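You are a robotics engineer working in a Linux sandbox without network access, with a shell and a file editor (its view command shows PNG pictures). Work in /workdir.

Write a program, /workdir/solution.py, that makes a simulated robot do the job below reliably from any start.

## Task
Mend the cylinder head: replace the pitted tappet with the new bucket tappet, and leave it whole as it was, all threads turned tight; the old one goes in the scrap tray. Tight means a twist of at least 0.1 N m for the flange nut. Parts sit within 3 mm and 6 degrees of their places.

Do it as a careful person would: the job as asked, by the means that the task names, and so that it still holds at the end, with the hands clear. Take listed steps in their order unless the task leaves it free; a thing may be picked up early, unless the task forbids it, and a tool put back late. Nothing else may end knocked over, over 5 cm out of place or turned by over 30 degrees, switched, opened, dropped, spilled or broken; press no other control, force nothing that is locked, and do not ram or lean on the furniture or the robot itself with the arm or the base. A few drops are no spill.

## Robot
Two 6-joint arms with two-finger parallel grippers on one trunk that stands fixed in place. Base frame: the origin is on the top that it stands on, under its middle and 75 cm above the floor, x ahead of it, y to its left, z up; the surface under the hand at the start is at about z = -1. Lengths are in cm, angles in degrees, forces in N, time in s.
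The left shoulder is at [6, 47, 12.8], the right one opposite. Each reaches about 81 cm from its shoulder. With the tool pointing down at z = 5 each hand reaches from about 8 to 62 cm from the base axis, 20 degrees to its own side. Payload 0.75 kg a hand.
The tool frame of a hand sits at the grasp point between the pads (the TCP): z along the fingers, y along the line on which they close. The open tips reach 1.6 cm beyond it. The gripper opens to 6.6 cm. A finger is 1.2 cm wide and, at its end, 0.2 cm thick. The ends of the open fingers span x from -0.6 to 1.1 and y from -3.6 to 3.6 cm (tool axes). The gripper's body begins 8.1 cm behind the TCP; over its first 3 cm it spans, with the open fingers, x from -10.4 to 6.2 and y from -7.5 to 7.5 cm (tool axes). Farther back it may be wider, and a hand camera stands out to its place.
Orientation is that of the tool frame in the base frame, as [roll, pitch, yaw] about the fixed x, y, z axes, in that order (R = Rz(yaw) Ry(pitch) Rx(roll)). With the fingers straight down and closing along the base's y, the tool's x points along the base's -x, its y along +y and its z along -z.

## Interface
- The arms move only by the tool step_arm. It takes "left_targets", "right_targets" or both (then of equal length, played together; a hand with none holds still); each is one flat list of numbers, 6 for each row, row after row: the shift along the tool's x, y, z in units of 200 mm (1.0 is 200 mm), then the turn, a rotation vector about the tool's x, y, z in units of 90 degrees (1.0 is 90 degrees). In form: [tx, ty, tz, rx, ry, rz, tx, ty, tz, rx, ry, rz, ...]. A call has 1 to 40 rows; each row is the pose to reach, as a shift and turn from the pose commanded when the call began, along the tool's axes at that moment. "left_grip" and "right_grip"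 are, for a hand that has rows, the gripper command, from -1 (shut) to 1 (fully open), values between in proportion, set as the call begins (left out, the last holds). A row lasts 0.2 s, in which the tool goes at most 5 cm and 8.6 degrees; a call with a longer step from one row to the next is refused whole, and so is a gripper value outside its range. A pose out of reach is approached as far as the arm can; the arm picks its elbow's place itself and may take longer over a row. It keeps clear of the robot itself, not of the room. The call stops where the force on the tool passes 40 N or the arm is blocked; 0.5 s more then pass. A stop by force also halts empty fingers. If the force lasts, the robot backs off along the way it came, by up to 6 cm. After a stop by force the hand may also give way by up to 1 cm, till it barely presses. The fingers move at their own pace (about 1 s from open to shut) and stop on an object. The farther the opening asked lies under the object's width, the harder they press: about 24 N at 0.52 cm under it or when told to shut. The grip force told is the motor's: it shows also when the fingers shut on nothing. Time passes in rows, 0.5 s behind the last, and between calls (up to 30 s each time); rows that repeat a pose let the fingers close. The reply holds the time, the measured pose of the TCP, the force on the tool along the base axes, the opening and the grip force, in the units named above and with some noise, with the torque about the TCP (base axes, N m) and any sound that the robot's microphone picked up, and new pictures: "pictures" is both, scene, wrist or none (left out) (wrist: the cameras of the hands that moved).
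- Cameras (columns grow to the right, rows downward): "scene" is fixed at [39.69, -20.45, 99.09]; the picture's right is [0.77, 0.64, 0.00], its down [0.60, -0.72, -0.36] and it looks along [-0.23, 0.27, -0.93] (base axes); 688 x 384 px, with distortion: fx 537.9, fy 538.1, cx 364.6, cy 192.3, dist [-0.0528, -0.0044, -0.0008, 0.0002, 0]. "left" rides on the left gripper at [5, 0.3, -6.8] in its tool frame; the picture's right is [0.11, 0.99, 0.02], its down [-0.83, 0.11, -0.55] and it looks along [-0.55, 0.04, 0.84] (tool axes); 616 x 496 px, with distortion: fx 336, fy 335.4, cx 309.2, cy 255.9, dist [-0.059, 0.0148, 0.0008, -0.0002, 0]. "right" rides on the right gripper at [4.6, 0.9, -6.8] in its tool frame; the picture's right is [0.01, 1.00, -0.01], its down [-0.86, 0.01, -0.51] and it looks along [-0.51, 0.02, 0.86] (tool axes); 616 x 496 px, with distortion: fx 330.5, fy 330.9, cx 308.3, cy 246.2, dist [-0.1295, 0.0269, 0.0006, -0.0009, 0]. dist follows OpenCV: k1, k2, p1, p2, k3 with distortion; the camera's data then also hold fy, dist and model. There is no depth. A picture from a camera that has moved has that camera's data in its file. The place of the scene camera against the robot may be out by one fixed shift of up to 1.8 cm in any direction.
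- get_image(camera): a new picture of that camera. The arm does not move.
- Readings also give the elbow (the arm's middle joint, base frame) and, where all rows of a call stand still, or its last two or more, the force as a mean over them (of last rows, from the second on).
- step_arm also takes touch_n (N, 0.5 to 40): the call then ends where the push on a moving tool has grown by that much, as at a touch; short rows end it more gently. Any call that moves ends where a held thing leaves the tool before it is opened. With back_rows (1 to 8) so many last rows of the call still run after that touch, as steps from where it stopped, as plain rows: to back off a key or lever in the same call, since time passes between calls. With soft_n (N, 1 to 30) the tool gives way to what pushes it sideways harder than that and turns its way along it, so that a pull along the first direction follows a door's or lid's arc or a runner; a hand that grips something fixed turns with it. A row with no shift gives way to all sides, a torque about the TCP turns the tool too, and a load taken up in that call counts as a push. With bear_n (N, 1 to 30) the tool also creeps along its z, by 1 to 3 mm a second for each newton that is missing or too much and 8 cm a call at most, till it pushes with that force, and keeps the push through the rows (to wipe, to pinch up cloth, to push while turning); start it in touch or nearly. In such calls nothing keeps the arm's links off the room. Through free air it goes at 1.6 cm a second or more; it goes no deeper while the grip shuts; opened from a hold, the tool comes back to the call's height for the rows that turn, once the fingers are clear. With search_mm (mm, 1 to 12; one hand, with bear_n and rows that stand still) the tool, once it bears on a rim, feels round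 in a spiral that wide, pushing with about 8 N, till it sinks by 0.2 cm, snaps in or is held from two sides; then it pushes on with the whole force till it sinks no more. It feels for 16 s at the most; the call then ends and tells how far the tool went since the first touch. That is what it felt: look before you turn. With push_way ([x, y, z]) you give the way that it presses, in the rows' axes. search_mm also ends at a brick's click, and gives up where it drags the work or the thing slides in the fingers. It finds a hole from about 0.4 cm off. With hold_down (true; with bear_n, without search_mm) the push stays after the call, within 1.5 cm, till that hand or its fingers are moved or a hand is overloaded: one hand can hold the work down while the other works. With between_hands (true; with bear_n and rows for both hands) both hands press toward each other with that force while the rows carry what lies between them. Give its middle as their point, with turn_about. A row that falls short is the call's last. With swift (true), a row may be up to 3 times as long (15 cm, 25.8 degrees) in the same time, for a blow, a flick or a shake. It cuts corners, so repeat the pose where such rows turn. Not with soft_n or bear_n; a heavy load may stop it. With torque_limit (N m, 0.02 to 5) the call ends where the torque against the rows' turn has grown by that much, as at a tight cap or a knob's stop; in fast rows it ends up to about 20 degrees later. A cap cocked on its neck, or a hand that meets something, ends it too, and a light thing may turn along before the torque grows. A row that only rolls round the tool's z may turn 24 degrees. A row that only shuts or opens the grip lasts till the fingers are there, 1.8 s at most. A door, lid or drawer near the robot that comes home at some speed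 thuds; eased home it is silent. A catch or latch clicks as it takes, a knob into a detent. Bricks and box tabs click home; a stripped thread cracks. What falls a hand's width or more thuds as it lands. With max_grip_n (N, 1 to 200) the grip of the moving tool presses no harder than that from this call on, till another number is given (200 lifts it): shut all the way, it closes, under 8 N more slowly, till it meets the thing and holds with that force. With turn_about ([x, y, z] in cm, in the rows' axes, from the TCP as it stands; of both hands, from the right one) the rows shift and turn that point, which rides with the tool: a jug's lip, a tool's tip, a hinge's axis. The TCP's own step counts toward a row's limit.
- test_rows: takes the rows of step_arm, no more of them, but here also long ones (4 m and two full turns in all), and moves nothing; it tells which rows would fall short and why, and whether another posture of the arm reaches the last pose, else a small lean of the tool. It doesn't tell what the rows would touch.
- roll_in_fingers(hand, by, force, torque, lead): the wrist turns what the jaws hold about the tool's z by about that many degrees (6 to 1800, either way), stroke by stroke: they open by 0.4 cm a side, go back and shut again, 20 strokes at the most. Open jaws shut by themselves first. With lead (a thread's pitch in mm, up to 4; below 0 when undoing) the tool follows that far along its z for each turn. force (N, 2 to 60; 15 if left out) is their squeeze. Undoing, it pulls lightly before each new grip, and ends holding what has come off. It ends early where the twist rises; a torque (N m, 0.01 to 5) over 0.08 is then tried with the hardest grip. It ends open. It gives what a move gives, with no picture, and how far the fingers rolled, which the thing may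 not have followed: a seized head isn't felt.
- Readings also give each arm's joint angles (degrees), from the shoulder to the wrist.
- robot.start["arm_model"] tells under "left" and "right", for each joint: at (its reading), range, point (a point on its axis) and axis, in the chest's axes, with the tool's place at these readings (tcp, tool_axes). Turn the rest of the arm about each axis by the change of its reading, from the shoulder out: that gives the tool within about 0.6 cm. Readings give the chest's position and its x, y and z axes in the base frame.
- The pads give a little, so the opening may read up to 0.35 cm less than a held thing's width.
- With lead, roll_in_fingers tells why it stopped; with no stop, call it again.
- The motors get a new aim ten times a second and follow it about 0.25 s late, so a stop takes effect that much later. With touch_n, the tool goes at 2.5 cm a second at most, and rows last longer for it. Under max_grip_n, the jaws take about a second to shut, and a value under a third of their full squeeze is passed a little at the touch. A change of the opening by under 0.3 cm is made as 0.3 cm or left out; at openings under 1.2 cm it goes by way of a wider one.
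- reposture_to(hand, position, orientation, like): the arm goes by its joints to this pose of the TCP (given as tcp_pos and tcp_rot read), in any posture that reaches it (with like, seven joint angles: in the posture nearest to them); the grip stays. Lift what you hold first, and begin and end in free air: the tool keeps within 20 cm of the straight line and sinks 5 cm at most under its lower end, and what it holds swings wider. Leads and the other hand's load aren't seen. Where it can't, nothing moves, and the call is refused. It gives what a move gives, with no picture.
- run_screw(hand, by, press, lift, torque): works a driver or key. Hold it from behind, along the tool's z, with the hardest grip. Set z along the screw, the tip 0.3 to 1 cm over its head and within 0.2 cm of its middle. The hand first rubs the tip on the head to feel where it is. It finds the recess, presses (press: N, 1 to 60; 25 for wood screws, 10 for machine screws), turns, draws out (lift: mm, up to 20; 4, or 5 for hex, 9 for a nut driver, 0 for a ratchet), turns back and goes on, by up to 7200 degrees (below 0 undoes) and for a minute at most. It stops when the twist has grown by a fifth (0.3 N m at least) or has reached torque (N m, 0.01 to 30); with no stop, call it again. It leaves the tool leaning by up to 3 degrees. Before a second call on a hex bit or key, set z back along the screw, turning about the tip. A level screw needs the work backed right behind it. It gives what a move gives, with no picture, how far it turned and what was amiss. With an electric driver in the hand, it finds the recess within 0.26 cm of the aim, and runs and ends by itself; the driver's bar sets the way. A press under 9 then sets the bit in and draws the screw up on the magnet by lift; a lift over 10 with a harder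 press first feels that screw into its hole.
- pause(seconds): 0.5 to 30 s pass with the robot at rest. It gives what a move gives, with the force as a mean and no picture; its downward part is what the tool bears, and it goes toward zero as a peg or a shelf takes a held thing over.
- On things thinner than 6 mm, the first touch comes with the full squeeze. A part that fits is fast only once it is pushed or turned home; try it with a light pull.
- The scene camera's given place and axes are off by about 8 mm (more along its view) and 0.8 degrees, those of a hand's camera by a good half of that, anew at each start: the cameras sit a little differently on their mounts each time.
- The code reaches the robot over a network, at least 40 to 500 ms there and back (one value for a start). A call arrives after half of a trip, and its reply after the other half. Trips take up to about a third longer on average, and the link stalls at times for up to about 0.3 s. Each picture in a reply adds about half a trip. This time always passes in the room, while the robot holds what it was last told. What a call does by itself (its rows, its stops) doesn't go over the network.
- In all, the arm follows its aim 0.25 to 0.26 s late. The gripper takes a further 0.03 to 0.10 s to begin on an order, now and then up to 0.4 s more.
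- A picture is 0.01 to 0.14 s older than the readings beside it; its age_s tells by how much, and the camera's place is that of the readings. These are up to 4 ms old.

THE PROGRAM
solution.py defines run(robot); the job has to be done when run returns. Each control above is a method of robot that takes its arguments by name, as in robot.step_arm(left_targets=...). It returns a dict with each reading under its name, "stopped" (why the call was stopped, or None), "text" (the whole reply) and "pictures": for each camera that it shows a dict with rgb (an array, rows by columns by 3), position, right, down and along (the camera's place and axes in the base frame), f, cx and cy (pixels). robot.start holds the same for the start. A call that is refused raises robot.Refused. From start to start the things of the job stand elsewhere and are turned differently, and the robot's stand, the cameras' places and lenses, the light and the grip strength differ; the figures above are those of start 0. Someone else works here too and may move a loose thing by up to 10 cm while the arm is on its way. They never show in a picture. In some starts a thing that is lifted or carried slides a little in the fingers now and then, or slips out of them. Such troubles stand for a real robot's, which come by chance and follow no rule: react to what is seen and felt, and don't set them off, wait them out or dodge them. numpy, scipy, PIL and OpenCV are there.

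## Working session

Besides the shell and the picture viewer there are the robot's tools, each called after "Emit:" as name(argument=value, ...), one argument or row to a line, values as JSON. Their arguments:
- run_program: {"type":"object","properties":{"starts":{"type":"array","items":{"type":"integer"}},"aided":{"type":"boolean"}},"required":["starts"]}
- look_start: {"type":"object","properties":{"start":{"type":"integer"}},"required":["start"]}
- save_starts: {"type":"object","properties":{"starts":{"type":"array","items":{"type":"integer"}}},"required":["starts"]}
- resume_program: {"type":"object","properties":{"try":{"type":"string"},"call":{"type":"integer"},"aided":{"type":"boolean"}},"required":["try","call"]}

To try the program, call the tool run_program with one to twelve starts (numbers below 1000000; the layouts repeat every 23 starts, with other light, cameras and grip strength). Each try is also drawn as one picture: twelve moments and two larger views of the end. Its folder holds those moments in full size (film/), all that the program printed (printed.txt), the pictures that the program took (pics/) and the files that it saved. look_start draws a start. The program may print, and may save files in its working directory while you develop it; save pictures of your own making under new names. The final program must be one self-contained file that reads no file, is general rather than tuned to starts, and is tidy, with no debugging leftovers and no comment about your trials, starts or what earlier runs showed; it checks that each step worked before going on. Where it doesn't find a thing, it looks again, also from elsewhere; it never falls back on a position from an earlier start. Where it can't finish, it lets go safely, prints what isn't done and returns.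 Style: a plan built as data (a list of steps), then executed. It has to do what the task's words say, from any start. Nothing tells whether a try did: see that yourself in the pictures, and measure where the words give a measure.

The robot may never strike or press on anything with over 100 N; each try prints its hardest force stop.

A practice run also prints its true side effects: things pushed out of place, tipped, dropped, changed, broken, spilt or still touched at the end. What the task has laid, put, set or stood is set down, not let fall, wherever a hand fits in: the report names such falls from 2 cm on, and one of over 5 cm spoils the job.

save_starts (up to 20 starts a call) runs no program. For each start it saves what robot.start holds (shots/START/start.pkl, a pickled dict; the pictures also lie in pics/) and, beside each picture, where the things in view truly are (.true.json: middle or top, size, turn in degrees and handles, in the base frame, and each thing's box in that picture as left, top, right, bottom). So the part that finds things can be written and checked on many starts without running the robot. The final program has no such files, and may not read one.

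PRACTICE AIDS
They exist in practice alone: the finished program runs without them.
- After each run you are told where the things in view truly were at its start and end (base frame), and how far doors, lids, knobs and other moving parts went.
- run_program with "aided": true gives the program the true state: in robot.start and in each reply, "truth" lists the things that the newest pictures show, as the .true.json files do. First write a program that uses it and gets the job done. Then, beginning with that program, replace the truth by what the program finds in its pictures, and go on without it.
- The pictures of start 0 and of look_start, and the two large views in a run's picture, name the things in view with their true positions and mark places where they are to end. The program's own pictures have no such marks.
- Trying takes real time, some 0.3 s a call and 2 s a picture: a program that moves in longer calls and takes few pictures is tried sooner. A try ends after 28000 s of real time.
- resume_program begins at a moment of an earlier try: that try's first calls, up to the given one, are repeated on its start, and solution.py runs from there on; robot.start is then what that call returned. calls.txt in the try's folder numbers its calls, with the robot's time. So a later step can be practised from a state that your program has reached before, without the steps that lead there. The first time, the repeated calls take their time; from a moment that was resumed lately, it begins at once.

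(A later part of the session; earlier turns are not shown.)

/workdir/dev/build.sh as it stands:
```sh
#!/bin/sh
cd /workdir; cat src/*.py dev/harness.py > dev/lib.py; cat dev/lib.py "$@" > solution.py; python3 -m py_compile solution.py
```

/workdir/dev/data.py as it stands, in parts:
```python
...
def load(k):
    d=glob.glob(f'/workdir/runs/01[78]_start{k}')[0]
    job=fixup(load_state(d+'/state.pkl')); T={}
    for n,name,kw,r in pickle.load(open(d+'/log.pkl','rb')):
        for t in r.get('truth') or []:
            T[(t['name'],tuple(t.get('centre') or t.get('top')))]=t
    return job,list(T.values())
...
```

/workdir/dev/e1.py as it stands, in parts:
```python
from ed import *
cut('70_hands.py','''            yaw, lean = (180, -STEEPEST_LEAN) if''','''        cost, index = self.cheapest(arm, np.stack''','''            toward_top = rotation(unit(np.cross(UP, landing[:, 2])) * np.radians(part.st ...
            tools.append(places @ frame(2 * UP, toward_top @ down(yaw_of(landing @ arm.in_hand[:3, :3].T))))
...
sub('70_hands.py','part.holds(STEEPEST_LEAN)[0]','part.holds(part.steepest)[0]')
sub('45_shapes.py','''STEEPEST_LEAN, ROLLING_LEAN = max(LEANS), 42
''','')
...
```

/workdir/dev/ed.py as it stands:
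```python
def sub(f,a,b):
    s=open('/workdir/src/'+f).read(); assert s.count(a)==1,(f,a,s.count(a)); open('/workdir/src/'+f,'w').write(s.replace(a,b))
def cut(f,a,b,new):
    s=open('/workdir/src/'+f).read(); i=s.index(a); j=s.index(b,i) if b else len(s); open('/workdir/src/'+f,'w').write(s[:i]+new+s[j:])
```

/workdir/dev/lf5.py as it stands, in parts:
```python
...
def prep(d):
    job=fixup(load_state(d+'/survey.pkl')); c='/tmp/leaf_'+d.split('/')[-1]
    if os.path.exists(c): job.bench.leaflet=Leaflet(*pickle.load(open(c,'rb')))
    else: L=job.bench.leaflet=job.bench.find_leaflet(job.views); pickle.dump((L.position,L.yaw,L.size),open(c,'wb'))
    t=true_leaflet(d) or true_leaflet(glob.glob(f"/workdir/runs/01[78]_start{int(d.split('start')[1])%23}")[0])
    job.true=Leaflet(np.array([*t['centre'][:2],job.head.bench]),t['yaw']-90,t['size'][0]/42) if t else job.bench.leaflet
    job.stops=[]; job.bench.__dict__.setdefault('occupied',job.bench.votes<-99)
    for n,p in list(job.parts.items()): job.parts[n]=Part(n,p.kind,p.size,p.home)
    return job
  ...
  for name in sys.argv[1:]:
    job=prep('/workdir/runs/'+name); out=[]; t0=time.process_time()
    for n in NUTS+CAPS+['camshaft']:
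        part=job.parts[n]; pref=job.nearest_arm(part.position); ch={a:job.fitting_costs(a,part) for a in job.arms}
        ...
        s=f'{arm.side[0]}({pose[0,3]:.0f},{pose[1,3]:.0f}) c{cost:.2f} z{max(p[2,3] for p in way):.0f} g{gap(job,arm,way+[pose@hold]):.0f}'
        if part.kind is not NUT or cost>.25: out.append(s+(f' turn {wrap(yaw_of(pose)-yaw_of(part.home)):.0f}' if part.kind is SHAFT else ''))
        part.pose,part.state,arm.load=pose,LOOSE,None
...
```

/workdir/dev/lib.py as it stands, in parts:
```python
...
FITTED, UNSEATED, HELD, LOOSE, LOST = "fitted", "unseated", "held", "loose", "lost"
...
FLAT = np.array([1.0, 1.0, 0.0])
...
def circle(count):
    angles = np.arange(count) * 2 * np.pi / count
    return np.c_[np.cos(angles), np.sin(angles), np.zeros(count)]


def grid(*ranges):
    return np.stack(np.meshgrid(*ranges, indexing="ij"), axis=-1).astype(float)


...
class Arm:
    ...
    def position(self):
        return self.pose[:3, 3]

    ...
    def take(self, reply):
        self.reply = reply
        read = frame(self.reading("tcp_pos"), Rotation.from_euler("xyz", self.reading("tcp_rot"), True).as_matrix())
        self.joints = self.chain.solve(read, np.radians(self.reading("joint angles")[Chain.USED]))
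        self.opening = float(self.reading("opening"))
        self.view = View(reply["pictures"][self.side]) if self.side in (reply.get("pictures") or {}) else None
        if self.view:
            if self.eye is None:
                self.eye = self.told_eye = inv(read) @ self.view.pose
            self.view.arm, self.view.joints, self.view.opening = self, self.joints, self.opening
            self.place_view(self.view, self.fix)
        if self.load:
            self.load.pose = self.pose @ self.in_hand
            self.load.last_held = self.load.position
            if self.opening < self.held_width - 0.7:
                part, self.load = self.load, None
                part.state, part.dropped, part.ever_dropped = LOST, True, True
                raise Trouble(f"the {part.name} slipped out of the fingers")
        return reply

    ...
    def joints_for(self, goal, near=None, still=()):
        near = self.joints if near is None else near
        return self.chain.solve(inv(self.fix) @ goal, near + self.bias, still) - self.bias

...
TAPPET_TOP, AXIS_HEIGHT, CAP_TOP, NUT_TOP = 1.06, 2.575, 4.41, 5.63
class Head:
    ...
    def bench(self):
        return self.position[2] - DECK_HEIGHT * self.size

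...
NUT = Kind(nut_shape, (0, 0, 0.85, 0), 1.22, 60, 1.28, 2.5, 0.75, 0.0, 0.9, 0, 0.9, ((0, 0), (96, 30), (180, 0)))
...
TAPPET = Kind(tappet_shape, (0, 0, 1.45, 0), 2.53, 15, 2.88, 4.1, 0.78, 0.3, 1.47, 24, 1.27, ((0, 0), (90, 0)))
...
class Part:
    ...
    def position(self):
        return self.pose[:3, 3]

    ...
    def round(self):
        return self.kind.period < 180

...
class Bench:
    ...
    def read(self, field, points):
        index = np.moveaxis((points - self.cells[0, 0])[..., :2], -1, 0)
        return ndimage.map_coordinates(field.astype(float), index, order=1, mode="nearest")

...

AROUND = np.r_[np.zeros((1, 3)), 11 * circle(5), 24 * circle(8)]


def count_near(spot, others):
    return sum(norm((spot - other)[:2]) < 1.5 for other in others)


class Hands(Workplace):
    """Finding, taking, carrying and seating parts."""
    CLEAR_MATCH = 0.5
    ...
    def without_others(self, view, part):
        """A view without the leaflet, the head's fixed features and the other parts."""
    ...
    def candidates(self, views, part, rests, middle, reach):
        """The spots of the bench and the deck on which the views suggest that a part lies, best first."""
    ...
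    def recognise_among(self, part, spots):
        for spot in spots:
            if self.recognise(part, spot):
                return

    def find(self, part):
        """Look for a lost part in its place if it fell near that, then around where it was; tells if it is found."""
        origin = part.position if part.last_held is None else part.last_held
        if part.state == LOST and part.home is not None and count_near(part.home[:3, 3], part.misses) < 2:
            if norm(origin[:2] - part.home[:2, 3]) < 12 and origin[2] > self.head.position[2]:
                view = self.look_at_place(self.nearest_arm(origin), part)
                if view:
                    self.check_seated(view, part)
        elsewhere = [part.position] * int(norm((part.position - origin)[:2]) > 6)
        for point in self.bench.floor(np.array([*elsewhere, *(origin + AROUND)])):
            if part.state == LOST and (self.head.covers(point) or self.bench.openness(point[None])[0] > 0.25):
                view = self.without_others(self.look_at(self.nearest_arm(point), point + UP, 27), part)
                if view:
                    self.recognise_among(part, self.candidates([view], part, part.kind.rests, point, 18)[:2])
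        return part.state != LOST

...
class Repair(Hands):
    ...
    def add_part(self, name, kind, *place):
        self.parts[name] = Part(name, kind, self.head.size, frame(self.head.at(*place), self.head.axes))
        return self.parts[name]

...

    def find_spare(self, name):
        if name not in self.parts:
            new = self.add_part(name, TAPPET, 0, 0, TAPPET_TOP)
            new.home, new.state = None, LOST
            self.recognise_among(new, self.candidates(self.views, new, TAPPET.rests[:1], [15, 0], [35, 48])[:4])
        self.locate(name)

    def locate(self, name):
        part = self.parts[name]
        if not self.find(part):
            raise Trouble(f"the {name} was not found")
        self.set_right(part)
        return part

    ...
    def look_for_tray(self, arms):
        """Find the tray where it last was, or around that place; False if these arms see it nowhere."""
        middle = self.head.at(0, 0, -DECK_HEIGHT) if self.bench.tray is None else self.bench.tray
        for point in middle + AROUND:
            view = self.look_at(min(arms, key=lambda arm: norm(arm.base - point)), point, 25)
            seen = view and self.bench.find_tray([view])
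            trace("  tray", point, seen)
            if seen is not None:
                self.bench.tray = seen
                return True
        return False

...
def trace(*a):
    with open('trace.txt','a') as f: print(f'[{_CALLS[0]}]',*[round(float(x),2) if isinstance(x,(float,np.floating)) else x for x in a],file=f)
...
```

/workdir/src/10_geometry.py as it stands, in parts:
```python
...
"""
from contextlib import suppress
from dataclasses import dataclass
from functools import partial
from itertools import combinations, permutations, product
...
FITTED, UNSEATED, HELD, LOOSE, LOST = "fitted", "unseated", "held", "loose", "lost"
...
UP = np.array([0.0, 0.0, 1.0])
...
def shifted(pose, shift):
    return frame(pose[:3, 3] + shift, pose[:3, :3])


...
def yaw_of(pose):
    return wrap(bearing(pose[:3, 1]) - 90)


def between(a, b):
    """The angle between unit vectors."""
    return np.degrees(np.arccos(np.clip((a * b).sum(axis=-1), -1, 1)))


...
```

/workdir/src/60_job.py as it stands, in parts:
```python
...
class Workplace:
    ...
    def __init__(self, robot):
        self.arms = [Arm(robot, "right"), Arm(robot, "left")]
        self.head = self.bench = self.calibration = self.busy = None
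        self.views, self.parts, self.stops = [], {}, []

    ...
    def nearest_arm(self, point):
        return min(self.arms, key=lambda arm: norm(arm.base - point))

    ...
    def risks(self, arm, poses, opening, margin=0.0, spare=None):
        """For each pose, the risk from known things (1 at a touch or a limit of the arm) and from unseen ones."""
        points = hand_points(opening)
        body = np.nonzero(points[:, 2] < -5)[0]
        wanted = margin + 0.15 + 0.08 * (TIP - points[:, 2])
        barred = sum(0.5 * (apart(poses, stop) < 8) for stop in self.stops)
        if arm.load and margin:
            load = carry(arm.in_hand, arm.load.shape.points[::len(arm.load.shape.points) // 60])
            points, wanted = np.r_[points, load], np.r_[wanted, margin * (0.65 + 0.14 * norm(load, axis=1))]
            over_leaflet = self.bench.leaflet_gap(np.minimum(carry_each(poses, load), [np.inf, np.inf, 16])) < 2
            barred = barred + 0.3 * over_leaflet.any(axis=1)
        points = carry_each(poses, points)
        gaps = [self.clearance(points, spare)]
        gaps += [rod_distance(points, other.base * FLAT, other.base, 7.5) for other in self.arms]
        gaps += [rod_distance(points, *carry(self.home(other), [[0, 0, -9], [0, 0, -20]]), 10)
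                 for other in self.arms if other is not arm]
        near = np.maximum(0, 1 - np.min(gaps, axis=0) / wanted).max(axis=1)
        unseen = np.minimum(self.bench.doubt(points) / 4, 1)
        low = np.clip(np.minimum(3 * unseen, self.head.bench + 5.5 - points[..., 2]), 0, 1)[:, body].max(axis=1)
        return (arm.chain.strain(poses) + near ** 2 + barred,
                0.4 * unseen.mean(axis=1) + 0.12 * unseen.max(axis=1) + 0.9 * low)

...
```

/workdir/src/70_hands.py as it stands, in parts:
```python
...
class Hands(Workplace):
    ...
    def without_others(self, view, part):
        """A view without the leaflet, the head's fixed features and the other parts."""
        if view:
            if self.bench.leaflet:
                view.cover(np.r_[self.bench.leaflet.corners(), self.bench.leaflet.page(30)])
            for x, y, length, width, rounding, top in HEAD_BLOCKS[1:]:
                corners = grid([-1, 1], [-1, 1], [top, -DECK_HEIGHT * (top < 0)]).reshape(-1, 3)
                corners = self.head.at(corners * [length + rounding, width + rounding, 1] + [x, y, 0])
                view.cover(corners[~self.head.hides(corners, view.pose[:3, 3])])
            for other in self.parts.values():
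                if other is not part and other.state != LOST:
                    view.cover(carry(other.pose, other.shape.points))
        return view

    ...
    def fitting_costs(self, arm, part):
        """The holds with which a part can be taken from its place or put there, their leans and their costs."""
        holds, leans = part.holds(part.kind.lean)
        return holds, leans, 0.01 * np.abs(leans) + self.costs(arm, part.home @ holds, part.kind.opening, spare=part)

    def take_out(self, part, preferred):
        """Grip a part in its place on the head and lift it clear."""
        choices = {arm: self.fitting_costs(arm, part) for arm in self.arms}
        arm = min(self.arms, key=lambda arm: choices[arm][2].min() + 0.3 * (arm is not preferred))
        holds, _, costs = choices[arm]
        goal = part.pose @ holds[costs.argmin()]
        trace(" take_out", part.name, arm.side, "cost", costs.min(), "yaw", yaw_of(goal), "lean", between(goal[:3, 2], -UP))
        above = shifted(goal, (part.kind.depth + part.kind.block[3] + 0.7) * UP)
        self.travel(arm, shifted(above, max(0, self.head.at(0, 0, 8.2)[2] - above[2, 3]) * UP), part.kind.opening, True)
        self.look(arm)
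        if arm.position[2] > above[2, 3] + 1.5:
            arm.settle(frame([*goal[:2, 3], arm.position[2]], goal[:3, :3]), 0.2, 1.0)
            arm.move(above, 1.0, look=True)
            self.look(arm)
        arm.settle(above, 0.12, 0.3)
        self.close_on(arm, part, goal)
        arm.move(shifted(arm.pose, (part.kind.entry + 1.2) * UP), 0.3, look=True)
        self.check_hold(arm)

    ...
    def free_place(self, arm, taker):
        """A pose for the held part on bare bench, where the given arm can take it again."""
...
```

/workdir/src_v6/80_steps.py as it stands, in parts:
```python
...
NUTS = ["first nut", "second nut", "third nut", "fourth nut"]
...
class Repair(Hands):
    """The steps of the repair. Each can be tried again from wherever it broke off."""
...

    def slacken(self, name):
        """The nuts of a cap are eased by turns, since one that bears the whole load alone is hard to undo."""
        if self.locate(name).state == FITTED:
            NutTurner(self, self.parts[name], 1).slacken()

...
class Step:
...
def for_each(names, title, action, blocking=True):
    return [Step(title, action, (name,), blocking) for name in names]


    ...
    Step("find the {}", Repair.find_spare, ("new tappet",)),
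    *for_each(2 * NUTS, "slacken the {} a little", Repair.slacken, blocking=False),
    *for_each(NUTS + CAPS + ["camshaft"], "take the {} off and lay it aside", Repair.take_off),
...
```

```bash
cd /workdir/dev && python3 - <<'E'
from ed import *
sub('10_geometry.py','from contextlib import suppress\n','from contextlib import suppress\nfrom copy import copy\n')
sub('60_job.py','self.views, self.parts, self.stops = [], {}, []','self.views, self.parts, self.stops, self.reserved = [], {}, [], []')
sub('60_job.py','for other in self.arms if other is not arm]','for other in self.arms if other.side != arm.side]')
sub('70_hands.py','''    def take_out(self, part, preferred):
        """Grip a part in its place on the head and lift it clear."""
        choices = {arm: self.fitting_costs(arm, part) for arm in self.arms}
        arm = min(self.arms, key=lambda arm: choices[arm][2].min() + 0.3 * (arm is not preferred))
        holds, _, costs = choices[arm]
        goal = part.pose @ holds[costs.argmin()]
        trace(" take_out", part.name, arm.side, "cost", costs.min(), "yaw", yaw_of(goal), "lean", between(goal[:3, 2], -UP))
''','''    def best_hold(self, part, preferred):
        """The arm and the hold with which a part is best taken from its place."""
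        choices = {arm: self.fitting_costs(arm, part) for arm in self.arms}
        arm = min(self.arms, key=lambda arm: choices[arm][2].min() + 0.3 * (arm is not preferred))
        holds, _, costs = choices[arm]
        return arm, holds[costs.argmin()]

    def take_out(self, part, preferred):
        """Grip a part in its place on the head and lift it clear."""
        arm, hold = self.best_hold(part, preferred)
        goal = part.pose @ hold
        trace(" take_out", part.name, arm.side, "yaw", yaw_of(goal), "lean", between(goal[:3, 2], -UP))
''')
sub('70_hands.py','''        for other in self.parts.values():
            if other.state == LOOSE:
                room = np.minimum''','''        for other in [*self.parts.values(), *self.reserved]:
            if other.state == LOOSE and other.name != part.name:
                room = np.minimum''')
sub('80_steps.py','''    def slacken(self, name):
        """The nuts''','''    def reserve_room(self, name):
        """The longest part has the first choice of a place on the bench, as if a hand held it already."""
        part = copy(self.parts[name])
        arm, hold = self.best_hold(part, self.nearest_arm(part.position))
        twin = copy(arm)
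        twin.joints, twin.load, twin.in_hand = arm.joints_for(shifted(part.pose @ hold, 3 * UP)), part, inv(hold)
        part.pose, part.state = self.free_place(twin, twin), LOOSE
        self.reserved = [part]

    def slacken(self, name):
        """The nuts''')
sub('80_steps.py','''    *for_each(2 * NUTS''','''    Step("keep a place free for the {}", Repair.reserve_room, ("camshaft",), blocking=False),
    *for_each(2 * NUTS''')
s=open('lf5.py').read()
s=s.replace("job.stops=[];","job.stops=[]; job.reserved=[];").replace("t0=time.process_time()\n","t0=time.process_time(); job.reserve_room('camshaft'); out.append('res (%.0f,%.0f) %.0fs'%(*job.reserved[0].position[:2],time.process_time()-t0))\n").replace("if part.kind is not NUT or cost>.25: out","if part.kind is NUT and cost<.25: s=s.split()[0]\n        out")
open('lf5.py','w').write(s)
E
sh build.sh; (timeout 560 python3 lf5.py 034_start72 034_start73 034_start79 036_start83 036_start85 034_start70 034_start75 034_start78 036_start80 036_start81 036_start82 > /tmp/a.txt 2>&1 &  timeout 560 python3 lf5.py 034_start74 026_start45 036_start69 036_start76 036_start90 034_start71 036_start77 036_start84 036_start86 036_start87 > /tmp/b.txt 2>&1; wait); cat /tmp/a.txt /tmp/b.txt
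```

```text
034_start72 3 res (28,-49) 1s | r(0,-25) | r(-2,-19) | r(4,-27) | r(34,-37) | r(38,-43) c0.18 z24 g5 | r(46,-39) c0.17 z24 g2 | r(28,-49) c0.12 z20 g5 turn 15 16s
034_start73 4 res (30,-53) 15s | r(8,-27) | r(4,-21) | r(28,-41) | r(26,-47) | r(56,-49) c0.12 z28 g2 | r(44,-51) c0.14 z21 g4 | r(30,-53) c0.25 z27 g2 turn -45 37s
034_start79 10 res (36,-47) 7s | r(2,-23) | r(6,-27) | r(28,-49) | r(32,-53) | r(30,-59) c0.13 z21 g5 | r(2,-15) c0.18 z19 g20 | r(36,-47) c0.13 z23 g3 turn 45 27s
036_start83 14 res (38,-45) 6s | r(0,-19) | r(26,-45) | r(40,-39) | r(30,-49) | r(48,-41) c0.13 z28 g4 | r(30,-55) c0.14 z25 g5 | r(38,-45) c0.16 z23 g4 turn 60 27s
036_start85 16 res (34,-55) 2s | r(4,-23) | r(2,-13) | r(28,-59) | r(26,-55) | r(30,-63) c0.18 z22 g7 | r(22,-61) c0.14 z26 g7 | r(34,-55) c0.15 z25 g3 turn 45 21s
034_start70 1 res (26,-37) 1s | r(32,-35) | r(38,-37) | r(34,-41) | r(44,-37) | r(42,-43) c0.15 z23 g5 | r(38,-49) c0.11 z19 g6 | r(26,-37) c0.07 z19 g5 turn 15 14s
034_start75 6 res (30,-27) 1s | r(30,-13) | r(34,-19) | r(26,-33) | r(32,-33) | r(30,-39) c0.07 z18 g15 | r(40,-35) c0.07 z18 g6 | r(30,-27) c0.08 z20 g7 turn 90 6s
034_start78 9 res (36,-37) 2s | r(4,-25) | r(2,-19) | r(28,-19) | r(34,-29) | r(26,-37) c0.07 z19 g12 | r(38,-45) c0.07 z19 g6 | r(36,-37) c0.15 z23 g4 turn -60 10s
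036_start80 11 res (12,-27) 1s | r(0,-17) | r(4,-21) | l(4,15) | l(22,17) | r(26,-19) c0.07 z19 g27 | l(24,25) c0.07 z19 g26 | r(10,-27) c0.07 z19 g7 turn -90 8s
036_start81 12 res (12,-25) 1s | r(28,-17) | r(2,-17) | l(20,21) | l(-2,17) | r(30,-43) c0.07 z19 g24 | l(18,27) c0.07 z19 g24 | r(12,-25) c0.08 z21 g6 turn 75 7s
036_start82 13 res (26,-23) 1s | r(8,-25) | r(14,-27) | l(20,19) | l(-2,15) | r(30,-45) c0.07 z18 g22 | l(-4,23) c0.09 z18 g10 | r(26,-23) c0.07 z18 g19 turn -30 9s
034_start74 5 res (40,-37) 3s | l(4,15) | l(22,19) | r(4,-23) | r(28,-31) | l(10,21) c0.07 z19 g14 | r(32,-47) c0.08 z21 g4 | r(40,-37) c0.05 z28 g4 turn -75 12s
026_start45 22 res (28,-47) 1s | r(-2,-19) | r(4,-27) | r(36,-35) | r(42,-33) | r(38,-41) c0.13 z24 g3 | r(38,-47) c0.11 z18 g5 | r(28,-47) c0.09 z19 g4 turn 0 14s
036_start69 0 res (6,-27) 1s | r(26,-23) | r(0,-21) | r(28,-13) | r(28,-27) | r(26,-51) c0.08 z20 g23 | r(28,-5) c0.07 z18 g23 | r(8,-27) c0.07 z18 g4 turn -90 8s
036_start76 7 res (10,-25) 1s | r(28,-19) | r(6,-19) | l(22,19) | l(0,17) | r(24,-31) c0.07 z19 g19 | l(20,25) c0.07 z19 g21 | r(10,-25) c0.07 z19 g7 turn 90 6s
036_start90 21 res (30,-31) 1s | l(0,17) | l(18,25) | r(2,-19) | r(36,-19) | l(10,25) c0.07 z18 g15 | r(40,-25) c0.11 z18 g5 | r(30,-31) c0.10 z18 g4 turn 0 9s
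034_start71 2 res (32,-13) 1s | l(4,15) | l(24,17) | r(8,-23) | r(12,-27) | l(30,15) c0.07 z19 g5 | r(32,-37) c0.07 z19 g6 | r(32,-13) c0.07 z19 g5 turn 0 6s
036_start77 8 res (8,-27) 1s | r(4,-21) | r(0,-17) | l(4,15) | l(10,19) | r(24,-33) c0.07 z19 g24 | l(14,23) c0.07 z19 g12 | r(8,-27) c0.07 z19 g2 turn -75 7s
036_start84 15 res (4,-27) 1s | r(26,-27) | r(2,-15) | r(2,-21) | r(28,-31) | r(26,-47) c0.08 z18 g24 | r(30,-15) c0.19 z18 g24 | r(4,-27) c0.07 z18 g5 turn 90 10s
036_start86 17 res (26,-13) 1s | r(2,-25) | r(-2,-17) | r(20,-29) | r(-2,-27) | r(4,-29) c0.08 z19 g7 | r(14,-29) c0.07 z19 g18 | r(28,-15) c0.18 z19 g21 turn 0 9s
036_start87 18 res (4,-23) 1s | r(26,-23) | r(-2,-15) | l(2,15) | l(8,19) | r(-2,-29) c0.07 z19 g9 | l(26,15) c0.07 z19 g25 | r(4,-23) c0.08 z21 g9 turn 90 8s
```

```bash
cd /workdir/dev && python3 - <<'E'
from ed import *
cut('80_steps.py','    def find_spare(self, name):','    def locate(self','''    def find_spare(self, name):
        """Look closely where the survey suggests it; it may have been moved since, so also around the likeliest spot."""
        if name not in self.parts:
            new = self.add_part(name, TAPPET, 0, 0, TAPPET_TOP)
            new.home, new.state = None, LOST
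            views = [self.without_others(view, new) for view in self.views]
            spots = self.candidates(views, new, TAPPET.rests[:1], [15, 0], [35, 48])[:3]
            new.last_known = spots[0] if spots else None
            self.recognise_among(new, spots)
        self.locate(name)

''')
import re
for f in ('30_arm.py','45_shapes.py','70_hands.py'):
    s=open('/workdir/src/'+f).read(); open('/workdir/src/'+f,'w').write(s.replace('last_held','last_known'))
sub('70_hands.py','''AROUND = np.r_[np.zeros((1, 3)), 11 * circle(5), 24 * circle(8)]
''','''AROUND = np.r_[np.zeros((1, 3)), 11 * circle(5), 24 * circle(8)]
ALL_OVER = grid([0, 20, 40], np.arange(-55, 56, 22), [0]).reshape(-1, 3)


def lookouts(origin):
    """The points to look at for something that was at a place: first around that, then all over the bench."""
    distances = norm((ALL_OVER - origin) * FLAT, axis=1)
    return np.r_[origin + AROUND, ALL_OVER[[index for index in np.argsort(distances) if distances[index] > 30]]]
''')
sub('70_hands.py','np.array([*elsewhere, *(origin + AROUND)])','np.array([*elsewhere, *lookouts(origin)])')
sub('80_steps.py','for point in middle + AROUND:','for point in lookouts(middle):')
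E
grep -n "last_held" *.py | grep -v "lib.py\|final_out" ; sh build.sh; cat > sp.py <<'E'
from lf5 import *
for name in sys.argv[1:]:
    d='/workdir/runs/'+name; job=prep(d); new=job.add_part('new',TAPPET,0,0,TAPPET_TOP); new.home,new.state=None,LOST
    tr=[t for n,_,kw,r in pickle.load(open(d+'/log.pkl','rb'))[:40] for t in r.get('truth') or [] if 'new' in t['name']]
    views=[job.without_others(v,new) for v in job.views]
    s=job.candidates(views,new,TAPPET.rests[:1],[15,0],[35,48])[:3]
    print(name,np.round(s,1)[:,:2].tolist(),tr and (tr[0].get('centre') or tr[0].get('top'),tr[-1].get('centre')),flush=True)
E
(timeout 560 python3 sp.py 034_start72 034_start73 034_start79 036_start83 036_start85 034_start70 034_start75 034_start78 036_start80 036_start81 036_start82 > /tmp/a.txt 2>&1 &  timeout 560 python3 sp.py 034_start74 026_start45 036_start69 036_start76 036_start90 034_start71 036_start77 036_start84 036_start86 036_start87 > /tmp/b.txt 2>&1; wait); cat /tmp/a.txt /tmp/b.txt
```

```text
t13.py:7:    part=job.parts['camshaft']; part.last_held=None
034_start72 [[-8.6, -35.4]] []
034_start73 [[2.5, -27.3]] []
034_start79 [[6.7, -19.5]] []
036_start83 [[4.3, -26.4]] []
036_start85 [[5.2, -29.7]] []
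034_start70 [[16.6, -25.2]] []
034_start75 [[28.0, -17.4]] []
034_start78 [[5.8, -30.0]] []
036_start80 [[26.5, 17.7]] []
036_start81 [[24.4, -0.0]] []
036_start82 [[27.7, -1.2]] []
034_start74 [[5.8, -27.6]] []
026_start45 [[-0.2, -24.0]] []
036_start69 [[30.1, 6.3]] []
036_start76 [[27.7, -1.2]] []
036_start90 [[5.2, -24.0]] []
034_start71 [[2.5, -30.3]] []
036_start77 [[24.1, -1.2]] []
036_start84 [[28.6, 1.5]] []
036_start86 [[16.0, 29.7]] []
036_start87 [[31.9, 18.0]] []
```

```bash
cd /workdir
sh dev/build.sh; cat dev/sum.sh
```

```text
#!/bin/sh
for d in $(ls -dv /workdir/runs/$1_start*); do echo "== $(basename $d) $(tail -1 $d/trace.txt)"; grep "TROUBLE\|SHORT\|CRASH\|searched\|REFUSED" $d/trace.txt | sed 's/  */ /g' | cut -c1-120 | uniq -f1 -c | sed 's/  */ /g'| head -${2:-8}; grep "passed its limit" $d/raw.txt | cut -d' ' -f1 | tr '\n' ' ' | sed 's/^\(.\)/ force stops at \1/;s/ $/\n/'; done
```

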